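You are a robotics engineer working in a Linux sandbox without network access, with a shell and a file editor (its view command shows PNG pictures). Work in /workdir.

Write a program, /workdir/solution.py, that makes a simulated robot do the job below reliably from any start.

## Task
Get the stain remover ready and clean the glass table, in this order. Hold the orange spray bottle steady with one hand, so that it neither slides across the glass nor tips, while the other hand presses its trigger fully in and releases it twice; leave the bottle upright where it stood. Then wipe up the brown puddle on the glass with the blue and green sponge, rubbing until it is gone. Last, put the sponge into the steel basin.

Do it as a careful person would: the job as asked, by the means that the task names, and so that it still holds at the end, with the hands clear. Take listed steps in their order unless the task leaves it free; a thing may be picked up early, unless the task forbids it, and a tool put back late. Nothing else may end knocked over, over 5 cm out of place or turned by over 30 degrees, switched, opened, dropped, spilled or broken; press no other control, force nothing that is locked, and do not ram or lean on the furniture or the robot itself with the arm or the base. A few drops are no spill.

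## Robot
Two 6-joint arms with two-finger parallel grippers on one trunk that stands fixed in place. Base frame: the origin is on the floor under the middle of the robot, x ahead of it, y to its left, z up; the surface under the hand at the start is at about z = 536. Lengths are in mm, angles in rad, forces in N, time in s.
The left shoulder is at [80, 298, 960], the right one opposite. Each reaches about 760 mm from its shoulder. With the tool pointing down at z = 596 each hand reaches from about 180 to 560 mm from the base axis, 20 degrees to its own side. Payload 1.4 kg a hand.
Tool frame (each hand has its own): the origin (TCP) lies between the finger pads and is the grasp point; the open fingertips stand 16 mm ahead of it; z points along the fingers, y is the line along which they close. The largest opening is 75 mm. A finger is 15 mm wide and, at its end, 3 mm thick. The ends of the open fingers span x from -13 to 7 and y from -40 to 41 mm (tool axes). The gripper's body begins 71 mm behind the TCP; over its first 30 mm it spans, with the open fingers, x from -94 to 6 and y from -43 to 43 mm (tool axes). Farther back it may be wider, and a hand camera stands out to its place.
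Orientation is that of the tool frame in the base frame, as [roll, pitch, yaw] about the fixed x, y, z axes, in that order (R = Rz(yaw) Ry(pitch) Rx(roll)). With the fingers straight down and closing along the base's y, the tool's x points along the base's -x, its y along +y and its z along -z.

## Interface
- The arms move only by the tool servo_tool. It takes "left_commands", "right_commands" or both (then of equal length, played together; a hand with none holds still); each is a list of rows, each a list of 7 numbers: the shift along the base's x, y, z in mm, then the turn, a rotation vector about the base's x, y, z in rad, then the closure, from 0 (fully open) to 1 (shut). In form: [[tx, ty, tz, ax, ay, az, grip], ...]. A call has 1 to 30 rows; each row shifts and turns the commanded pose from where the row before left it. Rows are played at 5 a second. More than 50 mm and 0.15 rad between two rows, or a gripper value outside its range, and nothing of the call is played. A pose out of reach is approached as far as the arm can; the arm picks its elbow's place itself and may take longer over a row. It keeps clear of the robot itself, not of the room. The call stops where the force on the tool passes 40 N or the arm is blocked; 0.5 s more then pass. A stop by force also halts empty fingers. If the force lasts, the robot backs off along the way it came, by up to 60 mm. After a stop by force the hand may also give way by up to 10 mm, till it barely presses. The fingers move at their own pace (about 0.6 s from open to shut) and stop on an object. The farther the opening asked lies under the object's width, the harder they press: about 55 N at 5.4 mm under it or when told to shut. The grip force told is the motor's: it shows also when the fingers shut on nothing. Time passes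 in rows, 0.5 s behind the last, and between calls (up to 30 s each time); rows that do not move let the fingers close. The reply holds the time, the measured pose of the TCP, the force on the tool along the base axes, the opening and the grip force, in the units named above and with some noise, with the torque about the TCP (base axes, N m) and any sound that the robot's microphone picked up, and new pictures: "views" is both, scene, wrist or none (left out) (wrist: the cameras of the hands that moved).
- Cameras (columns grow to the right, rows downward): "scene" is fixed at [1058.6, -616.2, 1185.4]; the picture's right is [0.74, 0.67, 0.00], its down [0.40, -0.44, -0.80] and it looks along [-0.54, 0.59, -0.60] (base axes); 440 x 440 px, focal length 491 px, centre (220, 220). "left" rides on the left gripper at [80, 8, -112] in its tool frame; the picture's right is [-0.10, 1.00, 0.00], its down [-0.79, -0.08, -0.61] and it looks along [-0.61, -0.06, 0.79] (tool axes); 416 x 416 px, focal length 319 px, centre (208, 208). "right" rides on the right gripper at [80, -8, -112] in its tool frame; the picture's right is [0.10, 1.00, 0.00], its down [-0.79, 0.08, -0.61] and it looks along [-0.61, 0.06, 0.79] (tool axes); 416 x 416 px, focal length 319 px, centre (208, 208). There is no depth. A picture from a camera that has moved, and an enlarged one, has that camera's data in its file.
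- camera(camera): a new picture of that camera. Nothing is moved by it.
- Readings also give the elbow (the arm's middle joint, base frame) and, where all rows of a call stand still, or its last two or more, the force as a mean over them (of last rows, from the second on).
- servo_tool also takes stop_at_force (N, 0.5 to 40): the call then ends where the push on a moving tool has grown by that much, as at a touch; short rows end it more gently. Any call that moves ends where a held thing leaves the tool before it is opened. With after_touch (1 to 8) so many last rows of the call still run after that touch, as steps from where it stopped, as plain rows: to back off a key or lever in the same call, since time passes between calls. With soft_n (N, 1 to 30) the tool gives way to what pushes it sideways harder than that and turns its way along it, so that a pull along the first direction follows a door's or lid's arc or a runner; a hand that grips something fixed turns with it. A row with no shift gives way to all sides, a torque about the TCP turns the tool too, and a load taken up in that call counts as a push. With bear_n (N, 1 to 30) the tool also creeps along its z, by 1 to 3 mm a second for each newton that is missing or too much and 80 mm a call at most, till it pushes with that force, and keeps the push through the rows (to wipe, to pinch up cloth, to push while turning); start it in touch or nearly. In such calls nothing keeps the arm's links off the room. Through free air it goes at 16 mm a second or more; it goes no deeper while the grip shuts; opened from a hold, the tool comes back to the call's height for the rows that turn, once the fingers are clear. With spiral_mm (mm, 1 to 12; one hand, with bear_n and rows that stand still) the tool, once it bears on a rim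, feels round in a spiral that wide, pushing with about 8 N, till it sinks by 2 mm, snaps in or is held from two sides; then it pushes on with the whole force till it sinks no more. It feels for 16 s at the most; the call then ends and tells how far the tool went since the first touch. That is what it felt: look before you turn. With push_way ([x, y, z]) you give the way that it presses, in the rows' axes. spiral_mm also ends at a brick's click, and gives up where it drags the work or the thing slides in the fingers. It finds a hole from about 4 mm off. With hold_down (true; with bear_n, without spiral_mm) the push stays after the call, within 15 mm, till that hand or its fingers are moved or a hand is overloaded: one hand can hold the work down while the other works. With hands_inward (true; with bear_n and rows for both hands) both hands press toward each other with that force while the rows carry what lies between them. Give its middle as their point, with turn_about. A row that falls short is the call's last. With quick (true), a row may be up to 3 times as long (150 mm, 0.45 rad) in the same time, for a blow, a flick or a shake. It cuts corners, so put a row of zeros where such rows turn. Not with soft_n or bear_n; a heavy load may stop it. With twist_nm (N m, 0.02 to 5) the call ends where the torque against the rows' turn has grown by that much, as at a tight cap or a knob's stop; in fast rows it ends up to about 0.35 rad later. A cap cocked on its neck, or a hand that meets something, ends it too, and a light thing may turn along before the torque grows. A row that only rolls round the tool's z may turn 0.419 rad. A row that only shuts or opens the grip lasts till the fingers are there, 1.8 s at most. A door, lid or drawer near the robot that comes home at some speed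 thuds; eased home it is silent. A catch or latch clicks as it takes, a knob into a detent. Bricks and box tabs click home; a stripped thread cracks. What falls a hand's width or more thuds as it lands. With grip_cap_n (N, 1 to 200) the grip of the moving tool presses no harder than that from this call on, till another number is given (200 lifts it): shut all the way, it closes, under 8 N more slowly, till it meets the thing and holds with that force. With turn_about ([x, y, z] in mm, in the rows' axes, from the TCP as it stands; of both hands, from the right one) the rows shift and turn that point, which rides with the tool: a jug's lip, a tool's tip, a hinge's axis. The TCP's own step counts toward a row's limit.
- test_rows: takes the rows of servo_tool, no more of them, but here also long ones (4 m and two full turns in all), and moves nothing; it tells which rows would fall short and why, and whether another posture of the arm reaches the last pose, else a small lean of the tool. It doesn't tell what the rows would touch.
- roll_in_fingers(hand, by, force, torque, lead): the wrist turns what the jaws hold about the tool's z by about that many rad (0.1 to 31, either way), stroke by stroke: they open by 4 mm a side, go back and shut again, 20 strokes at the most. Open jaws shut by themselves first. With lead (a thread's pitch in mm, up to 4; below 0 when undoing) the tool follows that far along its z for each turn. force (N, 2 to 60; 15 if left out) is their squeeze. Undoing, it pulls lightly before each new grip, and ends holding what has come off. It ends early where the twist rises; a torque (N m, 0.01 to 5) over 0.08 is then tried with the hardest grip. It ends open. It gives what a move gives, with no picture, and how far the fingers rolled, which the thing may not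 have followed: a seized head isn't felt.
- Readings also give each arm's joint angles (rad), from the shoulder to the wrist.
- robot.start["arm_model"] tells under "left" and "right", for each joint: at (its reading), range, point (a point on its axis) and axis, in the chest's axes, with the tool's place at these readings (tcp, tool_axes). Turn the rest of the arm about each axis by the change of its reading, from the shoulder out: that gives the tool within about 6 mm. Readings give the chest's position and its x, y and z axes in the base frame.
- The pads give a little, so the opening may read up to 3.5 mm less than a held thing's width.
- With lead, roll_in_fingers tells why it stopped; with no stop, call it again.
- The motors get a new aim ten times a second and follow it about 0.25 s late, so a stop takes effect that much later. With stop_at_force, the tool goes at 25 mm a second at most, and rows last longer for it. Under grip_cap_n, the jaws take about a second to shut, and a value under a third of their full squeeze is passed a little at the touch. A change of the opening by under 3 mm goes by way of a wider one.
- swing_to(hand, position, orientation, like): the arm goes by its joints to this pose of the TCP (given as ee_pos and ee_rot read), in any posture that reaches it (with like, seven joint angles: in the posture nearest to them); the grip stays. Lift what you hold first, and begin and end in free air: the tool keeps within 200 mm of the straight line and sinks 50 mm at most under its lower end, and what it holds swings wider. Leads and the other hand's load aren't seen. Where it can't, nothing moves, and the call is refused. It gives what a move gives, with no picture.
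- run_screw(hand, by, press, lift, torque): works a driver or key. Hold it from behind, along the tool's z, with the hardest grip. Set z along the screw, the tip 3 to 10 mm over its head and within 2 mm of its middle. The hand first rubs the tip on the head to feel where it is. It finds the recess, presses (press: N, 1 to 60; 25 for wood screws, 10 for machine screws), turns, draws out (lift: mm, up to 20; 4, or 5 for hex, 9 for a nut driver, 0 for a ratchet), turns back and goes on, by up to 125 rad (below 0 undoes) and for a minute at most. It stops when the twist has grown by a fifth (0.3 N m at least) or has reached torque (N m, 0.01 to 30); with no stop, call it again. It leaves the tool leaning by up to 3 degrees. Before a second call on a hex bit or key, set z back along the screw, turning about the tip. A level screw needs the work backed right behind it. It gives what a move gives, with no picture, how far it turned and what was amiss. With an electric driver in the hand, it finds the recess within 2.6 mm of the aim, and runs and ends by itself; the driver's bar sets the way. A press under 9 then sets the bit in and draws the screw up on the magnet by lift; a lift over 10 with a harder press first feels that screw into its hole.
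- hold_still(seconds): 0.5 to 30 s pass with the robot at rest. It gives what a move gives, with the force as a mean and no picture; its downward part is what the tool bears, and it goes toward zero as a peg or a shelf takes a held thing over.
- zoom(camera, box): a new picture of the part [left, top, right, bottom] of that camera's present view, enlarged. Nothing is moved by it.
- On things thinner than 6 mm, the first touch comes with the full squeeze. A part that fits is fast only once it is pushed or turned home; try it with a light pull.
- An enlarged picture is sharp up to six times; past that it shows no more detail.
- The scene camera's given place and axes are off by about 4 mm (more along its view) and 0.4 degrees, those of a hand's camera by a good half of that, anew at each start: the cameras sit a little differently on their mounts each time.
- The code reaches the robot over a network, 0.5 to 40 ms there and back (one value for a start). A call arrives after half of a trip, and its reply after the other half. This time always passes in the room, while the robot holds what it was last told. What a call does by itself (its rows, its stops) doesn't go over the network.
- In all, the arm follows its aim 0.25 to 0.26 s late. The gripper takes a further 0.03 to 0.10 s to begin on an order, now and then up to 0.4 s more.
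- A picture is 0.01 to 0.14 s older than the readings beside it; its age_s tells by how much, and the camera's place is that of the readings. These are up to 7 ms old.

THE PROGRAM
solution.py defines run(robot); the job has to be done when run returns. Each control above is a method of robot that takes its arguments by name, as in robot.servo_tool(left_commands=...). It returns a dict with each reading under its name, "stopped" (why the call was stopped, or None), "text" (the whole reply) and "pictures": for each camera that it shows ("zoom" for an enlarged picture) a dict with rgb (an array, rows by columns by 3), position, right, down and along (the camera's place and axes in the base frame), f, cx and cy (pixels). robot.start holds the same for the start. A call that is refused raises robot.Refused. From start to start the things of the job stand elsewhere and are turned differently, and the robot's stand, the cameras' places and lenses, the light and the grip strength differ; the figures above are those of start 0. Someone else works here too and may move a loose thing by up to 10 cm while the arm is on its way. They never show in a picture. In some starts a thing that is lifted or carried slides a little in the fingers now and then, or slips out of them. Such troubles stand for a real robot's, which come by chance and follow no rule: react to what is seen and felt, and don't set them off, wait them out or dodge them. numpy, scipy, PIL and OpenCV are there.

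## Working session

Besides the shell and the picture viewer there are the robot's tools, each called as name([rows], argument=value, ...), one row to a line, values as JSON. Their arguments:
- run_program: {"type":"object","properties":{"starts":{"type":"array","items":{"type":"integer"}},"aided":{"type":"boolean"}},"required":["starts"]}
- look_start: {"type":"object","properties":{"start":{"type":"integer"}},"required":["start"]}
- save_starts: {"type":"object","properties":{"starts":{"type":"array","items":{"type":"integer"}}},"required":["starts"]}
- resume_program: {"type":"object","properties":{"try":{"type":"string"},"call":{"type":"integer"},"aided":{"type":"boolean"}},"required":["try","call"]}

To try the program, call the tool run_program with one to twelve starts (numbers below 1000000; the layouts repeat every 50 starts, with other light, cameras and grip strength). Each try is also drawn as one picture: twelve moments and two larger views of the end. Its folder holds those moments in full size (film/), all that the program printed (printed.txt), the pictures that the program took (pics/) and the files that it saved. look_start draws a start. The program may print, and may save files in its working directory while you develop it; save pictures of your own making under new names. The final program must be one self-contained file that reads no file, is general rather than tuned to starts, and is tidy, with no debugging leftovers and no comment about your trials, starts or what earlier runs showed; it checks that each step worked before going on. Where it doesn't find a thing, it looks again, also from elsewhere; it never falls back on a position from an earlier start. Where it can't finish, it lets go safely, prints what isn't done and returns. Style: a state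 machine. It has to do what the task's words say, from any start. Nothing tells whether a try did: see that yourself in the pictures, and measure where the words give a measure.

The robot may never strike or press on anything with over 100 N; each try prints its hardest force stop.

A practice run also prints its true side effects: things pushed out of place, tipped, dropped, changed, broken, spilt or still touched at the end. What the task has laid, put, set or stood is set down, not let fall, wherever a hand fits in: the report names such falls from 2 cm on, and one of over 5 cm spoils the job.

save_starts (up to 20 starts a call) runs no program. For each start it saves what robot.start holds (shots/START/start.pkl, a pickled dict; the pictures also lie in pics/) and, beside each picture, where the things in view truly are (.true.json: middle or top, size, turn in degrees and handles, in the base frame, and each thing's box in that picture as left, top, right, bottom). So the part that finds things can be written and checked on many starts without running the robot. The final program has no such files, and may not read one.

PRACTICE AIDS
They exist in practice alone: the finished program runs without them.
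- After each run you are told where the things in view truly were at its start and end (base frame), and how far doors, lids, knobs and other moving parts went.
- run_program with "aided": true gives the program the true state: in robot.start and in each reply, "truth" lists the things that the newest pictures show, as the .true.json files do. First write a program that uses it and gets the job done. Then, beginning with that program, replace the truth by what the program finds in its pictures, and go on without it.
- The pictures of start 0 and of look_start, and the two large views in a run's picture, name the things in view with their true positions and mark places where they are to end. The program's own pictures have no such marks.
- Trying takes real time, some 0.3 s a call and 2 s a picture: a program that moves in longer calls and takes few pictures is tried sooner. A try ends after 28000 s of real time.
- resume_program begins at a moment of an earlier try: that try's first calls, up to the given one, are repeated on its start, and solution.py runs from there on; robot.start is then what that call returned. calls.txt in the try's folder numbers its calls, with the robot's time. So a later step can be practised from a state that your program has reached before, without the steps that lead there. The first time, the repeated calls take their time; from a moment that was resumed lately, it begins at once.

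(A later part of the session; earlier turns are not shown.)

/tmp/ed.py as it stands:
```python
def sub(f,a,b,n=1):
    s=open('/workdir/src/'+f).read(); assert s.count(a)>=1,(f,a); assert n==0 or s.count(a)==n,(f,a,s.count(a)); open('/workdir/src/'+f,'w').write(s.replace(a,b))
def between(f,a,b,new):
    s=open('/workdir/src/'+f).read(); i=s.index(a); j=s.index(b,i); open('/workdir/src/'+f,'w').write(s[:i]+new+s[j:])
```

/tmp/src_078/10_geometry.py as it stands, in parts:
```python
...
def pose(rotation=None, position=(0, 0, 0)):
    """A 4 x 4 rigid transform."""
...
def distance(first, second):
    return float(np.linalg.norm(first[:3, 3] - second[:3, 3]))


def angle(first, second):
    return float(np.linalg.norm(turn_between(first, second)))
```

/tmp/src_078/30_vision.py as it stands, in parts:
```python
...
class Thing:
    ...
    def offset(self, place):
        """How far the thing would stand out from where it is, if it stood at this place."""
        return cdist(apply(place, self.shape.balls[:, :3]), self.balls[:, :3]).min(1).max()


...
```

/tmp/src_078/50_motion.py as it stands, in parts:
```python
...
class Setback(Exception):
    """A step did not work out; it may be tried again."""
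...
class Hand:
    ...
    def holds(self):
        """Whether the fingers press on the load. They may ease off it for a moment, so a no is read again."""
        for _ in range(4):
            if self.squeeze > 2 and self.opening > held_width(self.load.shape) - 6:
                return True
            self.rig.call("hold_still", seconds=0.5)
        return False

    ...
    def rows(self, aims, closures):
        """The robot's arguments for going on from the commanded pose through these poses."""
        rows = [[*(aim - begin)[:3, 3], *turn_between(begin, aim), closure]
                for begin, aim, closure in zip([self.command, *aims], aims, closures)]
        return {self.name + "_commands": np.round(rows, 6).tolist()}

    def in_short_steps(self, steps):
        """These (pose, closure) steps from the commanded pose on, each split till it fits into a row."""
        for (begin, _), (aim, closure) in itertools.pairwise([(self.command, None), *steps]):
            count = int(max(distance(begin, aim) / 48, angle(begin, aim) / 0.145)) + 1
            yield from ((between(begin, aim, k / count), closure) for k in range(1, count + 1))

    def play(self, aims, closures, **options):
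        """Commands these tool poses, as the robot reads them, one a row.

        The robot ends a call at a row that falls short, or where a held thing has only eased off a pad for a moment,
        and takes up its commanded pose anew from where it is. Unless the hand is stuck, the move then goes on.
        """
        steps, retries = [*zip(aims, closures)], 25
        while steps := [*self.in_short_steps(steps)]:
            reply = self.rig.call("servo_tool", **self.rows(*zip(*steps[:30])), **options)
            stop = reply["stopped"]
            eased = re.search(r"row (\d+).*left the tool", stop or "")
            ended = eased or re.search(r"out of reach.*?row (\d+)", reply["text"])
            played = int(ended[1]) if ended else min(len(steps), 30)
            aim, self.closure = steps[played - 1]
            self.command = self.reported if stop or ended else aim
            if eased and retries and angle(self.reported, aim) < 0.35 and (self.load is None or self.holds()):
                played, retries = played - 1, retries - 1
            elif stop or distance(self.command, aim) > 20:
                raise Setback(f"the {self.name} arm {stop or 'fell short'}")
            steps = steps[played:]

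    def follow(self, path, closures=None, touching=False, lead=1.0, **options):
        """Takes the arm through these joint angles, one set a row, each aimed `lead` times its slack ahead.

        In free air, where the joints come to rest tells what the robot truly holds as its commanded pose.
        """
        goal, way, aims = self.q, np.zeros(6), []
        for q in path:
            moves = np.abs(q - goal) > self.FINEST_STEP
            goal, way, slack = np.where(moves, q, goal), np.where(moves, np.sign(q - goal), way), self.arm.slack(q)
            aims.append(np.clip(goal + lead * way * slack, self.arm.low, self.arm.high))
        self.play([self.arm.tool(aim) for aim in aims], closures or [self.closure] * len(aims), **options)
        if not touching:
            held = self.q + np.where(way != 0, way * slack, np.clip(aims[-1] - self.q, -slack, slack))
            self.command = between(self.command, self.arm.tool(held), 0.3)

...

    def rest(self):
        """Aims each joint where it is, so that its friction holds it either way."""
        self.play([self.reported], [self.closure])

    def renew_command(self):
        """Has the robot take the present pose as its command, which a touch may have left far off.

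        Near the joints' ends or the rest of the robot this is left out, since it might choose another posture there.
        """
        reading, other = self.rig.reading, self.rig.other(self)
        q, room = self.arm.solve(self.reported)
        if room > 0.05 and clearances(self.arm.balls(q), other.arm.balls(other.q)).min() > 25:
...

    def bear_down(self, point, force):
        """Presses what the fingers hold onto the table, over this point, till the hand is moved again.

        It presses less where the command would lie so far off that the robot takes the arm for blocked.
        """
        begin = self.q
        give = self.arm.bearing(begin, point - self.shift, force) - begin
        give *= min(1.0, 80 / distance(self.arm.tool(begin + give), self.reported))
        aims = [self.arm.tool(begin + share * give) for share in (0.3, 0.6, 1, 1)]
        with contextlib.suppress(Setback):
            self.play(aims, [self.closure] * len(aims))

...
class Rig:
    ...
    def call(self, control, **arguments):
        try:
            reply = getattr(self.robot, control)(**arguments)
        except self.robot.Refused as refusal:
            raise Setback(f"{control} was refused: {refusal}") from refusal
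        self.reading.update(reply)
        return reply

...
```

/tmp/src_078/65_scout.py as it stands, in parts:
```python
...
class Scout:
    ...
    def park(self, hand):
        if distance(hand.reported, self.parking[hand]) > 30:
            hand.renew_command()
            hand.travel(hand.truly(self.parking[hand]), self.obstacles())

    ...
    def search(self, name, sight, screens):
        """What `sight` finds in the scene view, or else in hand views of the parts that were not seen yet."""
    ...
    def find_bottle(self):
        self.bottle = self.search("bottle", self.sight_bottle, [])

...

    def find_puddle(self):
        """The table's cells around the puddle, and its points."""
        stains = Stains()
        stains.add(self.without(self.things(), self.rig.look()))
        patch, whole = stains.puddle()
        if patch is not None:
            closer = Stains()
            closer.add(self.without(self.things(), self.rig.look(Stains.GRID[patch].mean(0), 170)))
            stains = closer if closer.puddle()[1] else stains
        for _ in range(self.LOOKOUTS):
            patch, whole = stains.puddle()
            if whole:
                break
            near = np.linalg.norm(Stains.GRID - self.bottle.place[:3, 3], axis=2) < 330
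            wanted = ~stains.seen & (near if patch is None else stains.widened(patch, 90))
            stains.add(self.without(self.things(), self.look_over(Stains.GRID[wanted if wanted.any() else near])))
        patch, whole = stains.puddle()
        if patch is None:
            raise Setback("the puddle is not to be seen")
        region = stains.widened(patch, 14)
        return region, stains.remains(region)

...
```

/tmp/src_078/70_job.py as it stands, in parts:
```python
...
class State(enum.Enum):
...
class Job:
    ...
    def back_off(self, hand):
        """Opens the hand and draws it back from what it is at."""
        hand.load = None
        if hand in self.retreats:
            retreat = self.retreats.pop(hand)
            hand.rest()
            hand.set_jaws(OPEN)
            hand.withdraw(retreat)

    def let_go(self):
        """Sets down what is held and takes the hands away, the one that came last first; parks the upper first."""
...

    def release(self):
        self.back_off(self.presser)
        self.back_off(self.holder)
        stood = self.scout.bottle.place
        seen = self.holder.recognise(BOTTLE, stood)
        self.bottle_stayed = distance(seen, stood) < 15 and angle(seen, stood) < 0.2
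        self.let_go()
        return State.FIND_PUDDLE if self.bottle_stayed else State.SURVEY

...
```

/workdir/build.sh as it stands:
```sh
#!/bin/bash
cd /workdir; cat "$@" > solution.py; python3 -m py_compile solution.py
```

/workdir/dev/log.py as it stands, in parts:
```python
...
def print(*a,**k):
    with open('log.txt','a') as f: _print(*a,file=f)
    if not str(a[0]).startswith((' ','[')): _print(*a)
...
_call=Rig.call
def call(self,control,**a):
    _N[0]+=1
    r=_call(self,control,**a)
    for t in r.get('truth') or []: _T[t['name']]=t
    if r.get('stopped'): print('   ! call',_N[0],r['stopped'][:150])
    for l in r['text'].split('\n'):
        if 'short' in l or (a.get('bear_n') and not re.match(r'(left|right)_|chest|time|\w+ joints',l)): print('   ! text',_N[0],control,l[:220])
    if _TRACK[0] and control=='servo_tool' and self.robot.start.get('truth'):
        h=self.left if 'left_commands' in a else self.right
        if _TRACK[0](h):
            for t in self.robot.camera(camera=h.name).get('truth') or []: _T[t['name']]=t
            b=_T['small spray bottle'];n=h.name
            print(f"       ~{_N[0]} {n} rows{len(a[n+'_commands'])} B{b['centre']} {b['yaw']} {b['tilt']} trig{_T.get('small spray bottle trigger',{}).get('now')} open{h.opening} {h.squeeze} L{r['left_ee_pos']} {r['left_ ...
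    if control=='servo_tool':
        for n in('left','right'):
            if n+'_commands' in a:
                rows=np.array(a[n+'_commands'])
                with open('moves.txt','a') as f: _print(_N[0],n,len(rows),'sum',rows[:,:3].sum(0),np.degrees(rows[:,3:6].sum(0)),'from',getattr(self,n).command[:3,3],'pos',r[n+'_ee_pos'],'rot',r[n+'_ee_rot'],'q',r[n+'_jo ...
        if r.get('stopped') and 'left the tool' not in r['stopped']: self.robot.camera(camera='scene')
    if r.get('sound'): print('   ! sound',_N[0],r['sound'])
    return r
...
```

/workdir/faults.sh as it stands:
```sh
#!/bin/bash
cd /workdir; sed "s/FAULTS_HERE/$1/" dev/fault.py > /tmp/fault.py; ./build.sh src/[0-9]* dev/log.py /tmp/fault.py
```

View /workdir/runs/078_start805/film.png

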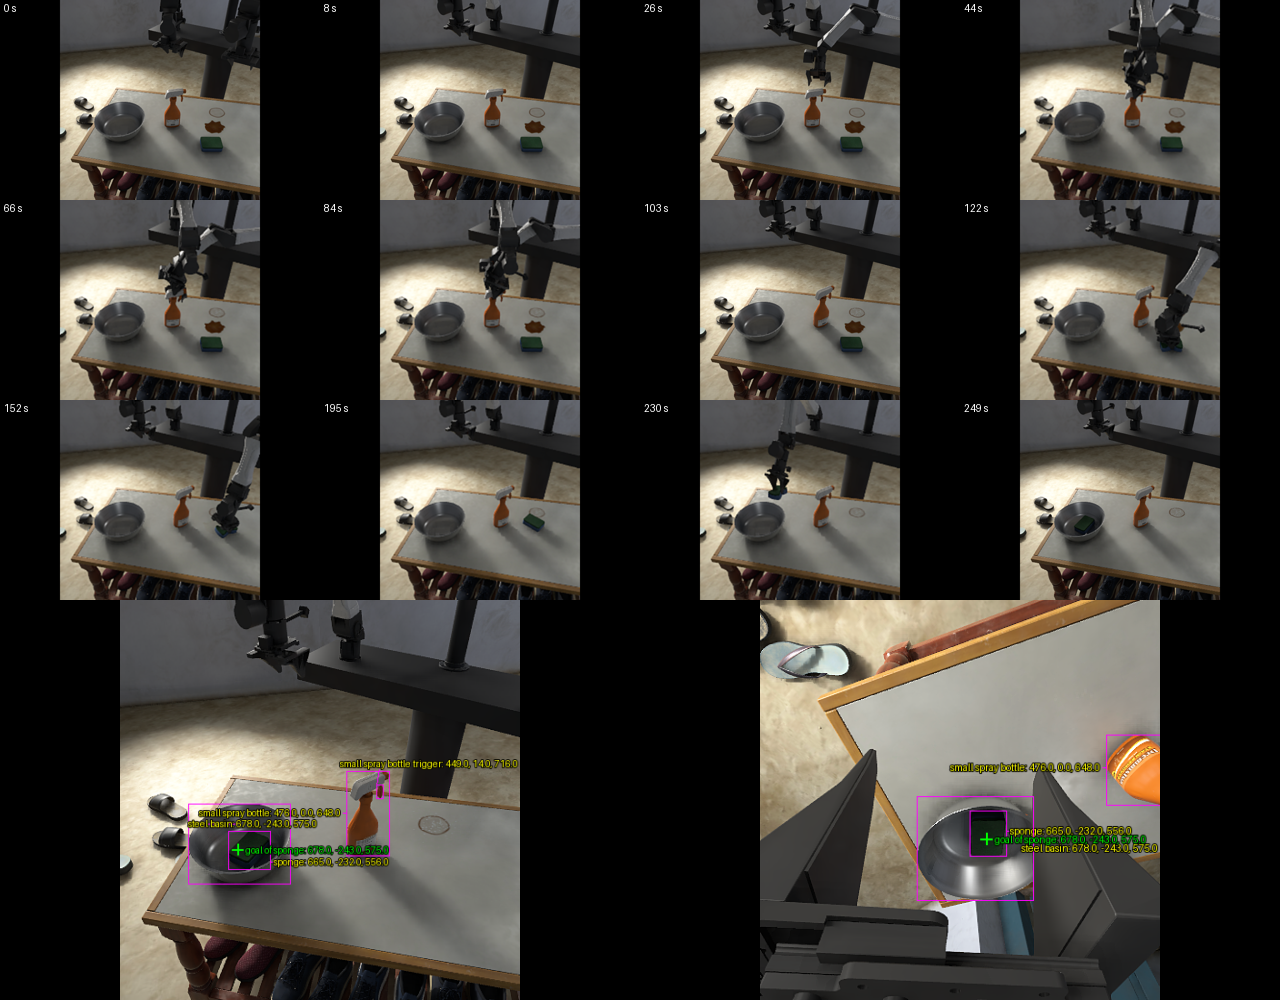

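```bash
cd /workdir; grep -E '^(3[6-9]|6[7-9]|7[0-9]|80) ' runs/078_start805/moves.txt | cut -c1-260; grep -E '^ *(3[6-9]|6[7-9]|7[0-9]|80)\b' runs/078_start805/calls.txt | cut -c1-200; grep -h 'servo_tool.*out of reach' runs/0[5-7]*/log.txt | cut -c1-200
```

```text
37 right 1 sum [ 2.8 -0.   5.9] [ 0.4 -0.6 -0.1] from [503.9 -22.  750.9] pos [507.7, -22.0, 759.1] rot [3.087, 0.543, 2.237] q [0.648, 1.185, 0.0, 0.873, 1.009, 2.112, 1.515] F [-2.8, -2.5, -0.2] 74.5 0.1 
38 right 7 sum [0. 0. 0.] [0. 0. 0.] from [506.7 -22.  756.8] pos [508.0, -21.5, 760.4] rot [3.086, 0.543, 2.236] q [0.648, 1.185, 0.0, 0.867, 1.012, 2.112, 1.515] F [-1.0, -1.1, 0.0] 24.0 51.3 
39 right 4 sum [-31.7 -11.1 -45.5] [-1.6  8.1  0. ] from [506.7 -22.  756.8] pos [507.1, -21.1, 758.5] rot [3.091, 0.538, 2.239] q [0.648, 1.19, 0.0, 0.862, 1.018, 2.107, 1.515] F [-3.4, -3.5, 5.5] 24.0 51.1 
67 left 10 sum [ 1.5  4.5 12.6] [-0.7 -0.8  0.2] from [496.9 -34.2 698. ] pos [497.2, -30.0, 704.6] rot [-2.995, -1.103, 0.363] q [0.958, 1.585, 0.0, 0.834, 0.55, 2.672, -1.838] F [2.7, -6.1, -3.2] 74.8 0.0 
68 left 1 sum [-1.1 -0.3 -6. ] [-0.   0.6 -0.1] from [498.3 -29.7 710.6] pos [497.2, -30.9, 704.1] rot [-3.0, -1.105, 0.365] q [0.958, 1.587, 0.0, 0.834, 0.543, 2.672, -1.841] F [-1.4, 1.9, 0.2] 74.8 0.1 
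69 left 3 sum [0. 0. 0.] [0. 0. 0.] from [497.2 -30.  704.6] pos [497.4, -30.9, 704.3] rot [-3.002, -1.105, 0.367] q [0.958, 1.585, 0.0, 0.834, 0.543, 2.672, -1.841] F [0.4, 1.1, 1.0] 74.8 0.1 
70 left 6 sum [-44.7 -26.4  16.8] [ 0.3 -0.1 -0.2] from [497.2 -30.  704.6] pos [455.5, -56.8, 726.0] rot [-3.007, -1.103, 0.372] q [1.056, 1.58, 0.0, 0.74, 0.836, 2.679, -1.623] F [-3.0, 10.4, 5.4] 74.8 0.0 
71 right 1 sum [ 0.4 -1.   0.2] [-0.1 -0.1 -0.2] from [507.1 -21.1 758.5] pos [508.1, -23.0, 758.2] rot [3.091, 0.541, 2.234] q [0.644, 1.194, 0.0, 0.857, 1.021, 2.11, 1.518] F [-0.5, -0.3, 6.2] 24.0 51.1 
72 right 3 sum [0. 0. 0.] [0. 0. 0.] from [507.5 -22.1 758.7] pos [508.7, -22.9, 759.4] rot [3.089, 0.543, 2.231] q [0.644, 1.192, 0.0, 0.857, 1.023, 2.112, 1.522] F [2.0, 1.4, 0.4] 74.6 0.0 
73 right 2 sum [-1.2  0.8 -0.7] [0.  0.1 0.2] from [508.7 -22.9 759.4] pos [490.4, -29.0, 727.0] rot [3.105, 0.539, 2.241] q [0.656, 1.169, 0.0, 1.037, 0.883, 2.11, 1.531] F [3.5, 1.2, -1.6] 74.6 0.1 
74 right 6 sum [-32.4  18.6  24.7] [ 0.5 -0.2 -0.2] from [507.5 -22.1 758.7] pos [453.4, -20.4, 737.2] rot [3.137, 0.537, 2.255] q [0.716, 1.086, 0.0, 1.162, 0.908, 2.108, 1.606] F [0.1, -2.0, -5.3] 74.6 0.0 
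77 right 23 sum [-141.7 -323.   129.5] [ 6.2 32.3 48.7] from [469.5  -7.3 772. ] pos [316.5, -330.8, 885.1] rot [3.134, -0.003, 3.136] q [-0.105, 0.188, 0.0, 2.005, 0.951, 1.566, -0.099] F [6.2, 0.2, 0.4] 74.6 0.1 
80 left 28 sum [-124.6  387.   172.4] [-86.2   2.2 132.6] from [453.9 -57.  728.9] pos [329.1, 329.3, 899.3] rot [3.14, -0.004, 3.14] q [-0.093, 0.213, 0.0, 1.915, 1.018, 1.573, -0.096] F [4.9, -0.5, -0.8] 74.8 0.1 
36 46.5 s camera
37 47.5 s servo_tool
38 49.8 s servo_tool
39 50.9 s servo_tool
67 77.5 s servo_tool
68 78.2 s servo_tool
69 79.3 s servo_tool
70 81.3 s servo_tool
71 82.0 s servo_tool
72 83.5 s servo_tool
73 84.6 s servo_tool
74 86.3 s servo_tool
75 86.3 s camera
76 89.7 s test_rows
77 94.8 s servo_tool
78 95.6 s swing_to
79 96.8 s test_rows
80 102.9 s servo_tool
   ! text 64 servo_tool right hand out of reach, approached as far as the arm can: row 5 (row 5: the arm would meet the other arm; short by 6.0 mm and 0.0 rad)
   ! text 96 servo_tool right hand out of reach, approached as far as the arm can: row 3 (row 3: joint 4 at its end (1 is at the shoulder); short by 10.0 mm and 0.017 rad)
   ! text 106 servo_tool right hand out of reach, approached as far as the arm can: row 5 (row 5: joint 4 at its end (1 is at the shoulder); short by 10.0 mm and 0.0 rad)
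   ! text 107 servo_tool right hand out of reach, approached as far as the arm can: row 1 (row 1: joint 4 at its end (1 is at the shoulder); short by 20.0 mm and 0.035 rad)
   ! text 39 servo_tool right hand out of reach, approached as far as the arm can: row 3 (row 3: the arm would meet the other arm; short by 25.0 mm and 0.052 rad)
   ! text 72 servo_tool right hand out of reach, approached as far as the arm can: row 1 (row 1: the arm can't take that pose from this posture; short by 0.0 mm and 0.07 rad)
```

```bash
cd /workdir; PYTHONPATH=/tmp python3 - <<'E'
from ed import sub, between
between('50_motion.py','    def play(self, aims','    def follow(self, path','''    def short_of(self, aim, shift, rotation):
        """The pose that lies so many mm and rad from the aim toward where the hand is."""
        moved = between(aim, self.reported, shift / max(distance(aim, self.reported), shift, 0.1))
        turned = between(aim, self.reported, rotation / max(angle(aim, self.reported), rotation, 0.001))
        return pose(turned[:3, :3], moved[:3, 3])

    def play(self, aims, closures, **options):
        """Commands these tool poses, as the robot reads them, one a row.

        The robot ends a call at a row that falls short, and keeps the nearest pose as its command. It also stops where
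        a held thing has only eased off a pad for a moment. Unless the hand is stuck, the move then goes on.
        """
        steps, retries = [*zip(aims, closures)], 25
        while steps := [*self.in_short_steps(steps)]:
            reply = self.rig.call("servo_tool", **self.rows(*zip(*steps[:30])), **options)
            stop = reply["stopped"]
            eased = re.search(r"row (\\d+).*left the tool", stop or "")
            short = re.search(r"out of reach.*?row (\\d+).*?short by ([\\d.]+) mm and ([\\d.]+) rad", reply["text"])
            played = int((eased or short)[1]) if eased or short else min(len(steps), 30)
            aim, self.closure = steps[played - 1]
            self.command = self.reported if stop else aim
            if short and not stop:
                self.command = self.short_of(aim, float(short[2]), float(short[3]))
            if eased and retries and angle(self.reported, aim) < 0.35 and (self.load is None or self.holds()):
                played, retries = played - 1, retries - 1
            elif stop or distance(self.command, aim) > 20:
                raise Setback(f"the {self.name} arm {stop or 'fell short'}")
            steps = steps[played:]

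''')
between('50_motion.py','    def rest(self):','    def bear_down(self','''    def rest(self):
        """Aims each joint where it is, so that no earlier push lasts and its friction holds it either way."""
        position, orientation, joints = (self.rig.reading[self.name + part]
                                         for part in ("_ee_pos", "_ee_rot", "_joint angles"))
        try:
            self.rig.call("swing_to", hand=self.name, position=position, orientation=orientation, like=joints)
            self.command = pose(Rotation.from_euler("xyz", orientation).as_matrix(), position)
        except Setback:
            self.play([self.reported], [self.closure])

''')
sub('65_scout.py','hand.renew_command()','hand.rest()')
between('70_job.py','    def release(self):','    def find_puddle(self):','''    def release(self):
        self.let_go()
        before, self.bottle_stayed = self.scout.bottle, False
        self.scout.find_bottle()
        self.bottle_stayed = before.offset(self.scout.bottle.place) < 20
        return State.FIND_PUDDLE

''')
E
awk 'length>120' src/*; grep -n -A12 'class Thing' src/*.py; grep -h 'out of reach' runs/*/log.txt | grep -v 'short by [0-9.]* mm and [0-9.]* rad' | cut -c1-250 | head
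```

```text
src/30_vision.py:231:class Thing:
src/30_vision.py-232-    shape: Shape
src/30_vision.py-233-    place: np.ndarray
src/30_vision.py-234-
src/30_vision.py-235-    @property
src/30_vision.py-236-    def middle(self):
src/30_vision.py-237-        return apply(self.place, self.shape.middle)
src/30_vision.py-238-
src/30_vision.py-239-    @property
src/30_vision.py-240-    def balls(self):
src/30_vision.py-241-        return placed(self.place, self.shape.balls)
src/30_vision.py-242-
src/30_vision.py-243-    def offset(self, place):
```

```bash
cd /workdir; python3 - <<'E'
s=open('dev/log.py').read()
s=s.replace("""    r=_call(self,control,**a)
""","""    before={h.name:h.reported for h in self.hands}
    try: r=_call(self,control,**a)
    except Setback as e: print('   ! refused',_N[0],str(e)[:200]);raise
    if control=='swing_to':
        h=getattr(self,a['hand']);d=distance(before[h.name],h.reported)
        with open('moves.txt','a') as f: _print(_N[0],'SWING',h.name,'cmd was off',(h.command-before[h.name])[:3,3],'moved',round(d,1),'F',r[h.name+'_contact_force'],h.opening,h.squeeze,file=f)
        if d>4: print('   ! swing moved',_N[0],round(d,1))
""")
open('dev/log.py','w').write(s)
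E
./build.sh src/[0-9]* dev/log.py
```

```text
(no output)
```

run_program(starts=[805,855,814,815,816,818,819,823,826,828,806,811])

```text
start 805: the program ran to its end; ended at 252 s after 156 calls; force stops 0; side effects: none; picture: runs/079_start805/film.png
truly, at the start (base frame, mm): small spray bottle middle [508.0, -33.0, 648.0], turned -51.0 degrees; small spray bottle trigger middle [489.0, -9.0, 716.0], turned to -0.0 degrees (shut 0.0, open 20.0); sponge middle [537.0, 186.0, 552.0]; steel basin middle [678.0, -243.0, 575.0], turned 69.0 degrees
truly, at the end (base frame, mm): small spray bottle middle [508.0, -34.0, 648.0], turned -51.0 degrees; small spray bottle trigger middle [489.0, -10.0, 716.0], turned to -0.0 degrees (shut 0.0, open 20.0); sponge middle [653.0, -236.0, 556.0]; steel basin middle [678.0, -243.0, 575.0], turned 69.0 degrees
truly, parts that move: small spray bottle trigger turns from 0 (shut) to 20 (open) degrees: -0 at the start, -0 to 20 on the way, -0 at the end
The job is done.

start 855: the program ran to its end; ended at 250 s after 162 calls; force stops 0; side effects: none; picture: runs/079_start855/film.png
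truly, at the start (base frame, mm): small spray bottle middle [508.0, -33.0, 648.0], turned -51.0 degrees; small spray bottle trigger middle [489.0, -9.0, 716.0], turned to -0.0 degrees (shut 0.0, open 20.0); sponge middle [537.0, 186.0, 552.0]; steel basin middle [678.0, -243.0, 575.0], turned 69.0 degrees
truly, at the end (base frame, mm): small spray bottle middle [507.0, -34.0, 648.0], turned -50.0 degrees; small spray bottle trigger middle [487.0, -11.0, 716.0], turned to -0.0 degrees (shut 0.0, open 20.0); sponge middle [672.0, -228.0, 556.0]; steel basin middle [678.0, -243.0, 575.0], turned 69.0 degrees
truly, parts that move: small spray bottle trigger turns from 0 (shut) to 20 (open) degrees: -0 at the start, -0 to 20 on the way, -0 at the end
The job is done.

start 814: the program ran to its end; ended at 267 s after 166 calls; force stops 0; side effects: none; picture: runs/079_start814/film.png
truly, at the start (base frame, mm): small spray bottle middle [626.0, -24.0, 648.0], turned -75.0 degrees; small spray bottle trigger middle [618.0, 5.0, 716.0], turned to -0.0 degrees (shut 0.0, open 20.0); sponge middle [619.0, 267.0, 552.0]; steel basin middle [535.0, -338.0, 575.0], turned 114.0 degrees
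truly, at the end (base frame, mm): small spray bottle middle [625.0, -26.0, 648.0], turned -76.0 degrees; small spray bottle trigger middle [618.0, 4.0, 716.0], turned to -0.0 degrees (shut 0.0, open 20.0); sponge middle [536.0, -330.0, 556.0]; steel basin middle [535.0, -338.0, 575.0], turned 114.0 degrees
truly, parts that move: small spray bottle trigger turns from 0 (shut) to 20 (open) degrees: -0 at the start, -0 to 20 on the way, -0 at the end
The job is done.

start 815: the program ran to its end; ended at 265 s after 163 calls; force stops 0; side effects: none; picture: runs/079_start815/film.png
truly, at the start (base frame, mm): small spray bottle middle [364.0, -34.0, 648.0], turned 53.0 degrees; small spray bottle trigger middle [346.0, -58.0, 716.0], turned to -0.0 degrees (shut 0.0, open 20.0); sponge middle [369.0, 293.0, 552.0]; steel basin middle [517.0, -347.0, 575.0], turned -26.0 degrees
truly, at the end (base frame, mm): small spray bottle middle [362.0, -36.0, 648.0], turned 53.0 degrees; small spray bottle trigger middle [344.0, -61.0, 716.0], turned to -0.0 degrees (shut 0.0, open 20.0); sponge middle [512.0, -333.0, 556.0]; steel basin middle [517.0, -347.0, 575.0], turned -26.0 degrees
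truly, parts that move: small spray bottle trigger turns from 0 (shut) to 20 (open) degrees: -0 at the start, -0 to 20 on the way, -0 at the end
The job is done.

start 816: the program ran to its end; ended at 282 s after 176 calls; force stops 0; side effects: none; picture: runs/079_start816/film.png
truly, at the start (base frame, mm): small spray bottle middle [593.0, 28.0, 648.0], turned 96.0 degrees; small spray bottle trigger middle [596.0, -3.0, 716.0], turned to -0.0 degrees (shut 0.0, open 20.0); sponge middle [348.0, 298.0, 552.0]; steel basin middle [628.0, -245.0, 575.0], turned 61.0 degrees
truly, at the end (base frame, mm): small spray bottle middle [591.0, 27.0, 648.0], turned 95.0 degrees; small spray bottle trigger middle [594.0, -3.0, 716.0], turned to -0.0 degrees (shut 0.0, open 20.0); sponge middle [613.0, -229.0, 556.0]; steel basin middle [628.0, -245.0, 575.0], turned 61.0 degrees
truly, parts that move: small spray bottle trigger turns from 0 (shut) to 20 (open) degrees: -0 at the start, -0 to 20 on the way, -0 at the end
The job is done.

start 818: the program ran to its end; ended at 273 s after 154 calls; force stops 0; side effects: none; picture: runs/079_start818/film.png
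truly, at the start (base frame, mm): small spray bottle middle [444.0, -39.0, 648.0], turned 78.0 degrees; small spray bottle trigger middle [438.0, -69.0, 716.0], turned to -0.0 degrees (shut 0.0, open 20.0); sponge middle [508.0, 146.0, 552.0]; steel basin middle [494.0, -320.0, 575.0], turned 72.0 degrees
truly, at the end (base frame, mm): small spray bottle middle [442.0, -41.0, 648.0], turned 77.0 degrees; small spray bottle trigger middle [435.0, -71.0, 716.0], turned to -0.0 degrees (shut 0.0, open 20.0); sponge middle [494.0, -308.0, 556.0]; steel basin middle [494.0, -320.0, 575.0], turned 72.0 degrees
truly, parts that move: small spray bottle trigger turns from 0 (shut) to 20 (open) degrees: -0 at the start, -0 to 20 on the way, -0 at the end
The job is done.

start 819: the program ran to its end; ended at 246 s after 162 calls; force stops 0; side effects: none; picture: runs/079_start819/film.png
truly, at the start (base frame, mm): small spray bottle middle [472.0, -128.0, 648.0], turned 38.0 degrees; small spray bottle trigger middle [448.0, -146.0, 716.0], turned to -0.0 degrees (shut 0.0, open 20.0); sponge middle [423.0, 320.0, 552.0]; steel basin middle [713.0, -282.0, 575.0], turned 147.0 degrees
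truly, at the end (base frame, mm): small spray bottle middle [472.0, -127.0, 648.0], turned 38.0 degrees; small spray bottle trigger middle [448.0, -146.0, 716.0], turned to -0.0 degrees (shut 0.0, open 20.0); sponge middle [691.0, -280.0, 556.0]; steel basin middle [713.0, -282.0, 575.0], turned 147.0 degrees
truly, parts that move: small spray bottle trigger turns from 0 (shut) to 20 (open) degrees: -0 at the start, -0 to 20 on the way, -0 at the end
The job is done.

start 823: the program ran to its end; ended at 289 s after 175 calls; force stops 0; side effects: none; picture: runs/079_start823/film.png
truly, at the start (base frame, mm): small spray bottle middle [517.0, 49.0, 648.0], turned -90.0 degrees; small spray bottle trigger middle [517.0, 79.0, 716.0], turned to -0.0 degrees (shut 0.0, open 20.0); sponge middle [414.0, 334.0, 552.0]; steel basin middle [578.0, -229.0, 575.0], turned 128.0 degrees
truly, at the end (base frame, mm): small spray bottle middle [516.0, 50.0, 648.0], turned -90.0 degrees; small spray bottle trigger middle [516.0, 80.0, 716.0], turned to -0.0 degrees (shut 0.0, open 20.0); sponge middle [555.0, -216.0, 556.0]; steel basin middle [578.0, -229.0, 575.0], turned 128.0 degrees
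truly, parts that move: small spray bottle trigger turns from 0 (shut) to 20 (open) degrees: -0 at the start, -0 to 20 on the way, -0 at the end
The job is done.

start 826: the program ran to its end; ended at 272 s after 174 calls; force stops 0; side effects: none; picture: runs/079_start826/film.png
truly, at the start (base frame, mm): small spray bottle middle [475.0, 151.0, 648.0], turned 129.0 degrees; small spray bottle trigger middle [494.0, 127.0, 716.0], turned to -0.0 degrees (shut 0.0, open 20.0); sponge middle [443.0, 357.0, 552.0]; steel basin middle [629.0, -226.0, 575.0], turned 16.0 degrees
truly, at the end (base frame, mm): small spray bottle middle [475.0, 149.0, 648.0], turned 129.0 degrees; small spray bottle trigger middle [495.0, 125.0, 716.0], turned to -0.0 degrees (shut 0.0, open 20.0); sponge middle [611.0, -215.0, 556.0]; steel basin middle [629.0, -226.0, 575.0], turned 16.0 degrees
truly, parts that move: small spray bottle trigger turns from 0 (shut) to 20 (open) degrees: -0 at the start, -0 to 20 on the way, -0 at the end
The job is done.

start 828: the program ran to its end; ended at 254 s after 162 calls; force stops 0; side effects: none; picture: runs/079_start828/film.png
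truly, at the start (base frame, mm): small spray bottle middle [554.0, 194.0, 648.0], turned -54.0 degrees; small spray bottle trigger middle [536.0, 219.0, 716.0], turned to -0.0 degrees (shut 0.0, open 20.0); sponge middle [573.0, 322.0, 552.0]; steel basin middle [551.0, -226.0, 575.0], turned 146.0 degrees
truly, at the end (base frame, mm): small spray bottle middle [552.0, 193.0, 648.0], turned -54.0 degrees; small spray bottle trigger middle [534.0, 218.0, 716.0], turned to -0.0 degrees (shut 0.0, open 20.0); sponge middle [546.0, -224.0, 556.0]; steel basin middle [551.0, -226.0, 575.0], turned 146.0 degrees
truly, parts that move: small spray bottle trigger turns from 0 (shut) to 20 (open) degrees: -0 at the start, -0 to 20 on the way, -0 at the end
The job is done.

start 806: the program ran to its end; ended at 238 s after 157 calls; force stops 0; side effects: sponge was let fall 2 cm into its place; picture: runs/079_start806/film.png
truly, at the start (base frame, mm): small spray bottle middle [565.0, -3.0, 648.0], turned 93.0 degrees; small spray bottle trigger middle [566.0, -33.0, 716.0], turned to -0.0 degrees (shut 0.0, open 20.0); sponge middle [568.0, 272.0, 552.0]; steel basin middle [740.0, -244.0, 575.0], turned -120.0 degrees
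truly, at the end (base frame, mm): small spray bottle middle [564.0, -4.0, 648.0], turned 93.0 degrees; small spray bottle trigger middle [565.0, -35.0, 716.0], turned to -0.0 degrees (shut 0.0, open 20.0); sponge middle [730.0, -238.0, 556.0]; steel basin middle [740.0, -244.0, 575.0], turned -120.0 degrees
truly, parts that move: small spray bottle trigger turns from 0 (shut) to 20 (open) degrees: -0 at the start, -0 to 20 on the way, -0 at the end
The job is done.

start 811: the program ran to its end; ended at 276 s after 164 calls; force stops 0; side effects: none; picture: runs/079_start811/film.png
truly, at the start (base frame, mm): small spray bottle middle [489.0, 36.0, 648.0], turned -26.0 degrees; small spray bottle trigger middle [462.0, 49.0, 716.0], turned to -0.0 degrees (shut 0.0, open 20.0); sponge middle [404.0, 296.0, 552.0]; steel basin middle [525.0, -327.0, 575.0], turned -136.0 degrees
truly, at the end (base frame, mm): small spray bottle middle [487.0, 35.0, 648.0], turned -27.0 degrees; small spray bottle trigger middle [459.0, 49.0, 716.0], turned to -0.0 degrees (shut 0.0, open 20.0); sponge middle [520.0, -309.0, 556.0]; steel basin middle [525.0, -327.0, 575.0], turned -136.0 degrees
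truly, parts that move: small spray bottle trigger turns from 0 (shut) to 20 (open) degrees: -0 at the start, -0 to 20 on the way, -0 at the end
The job is done.
```

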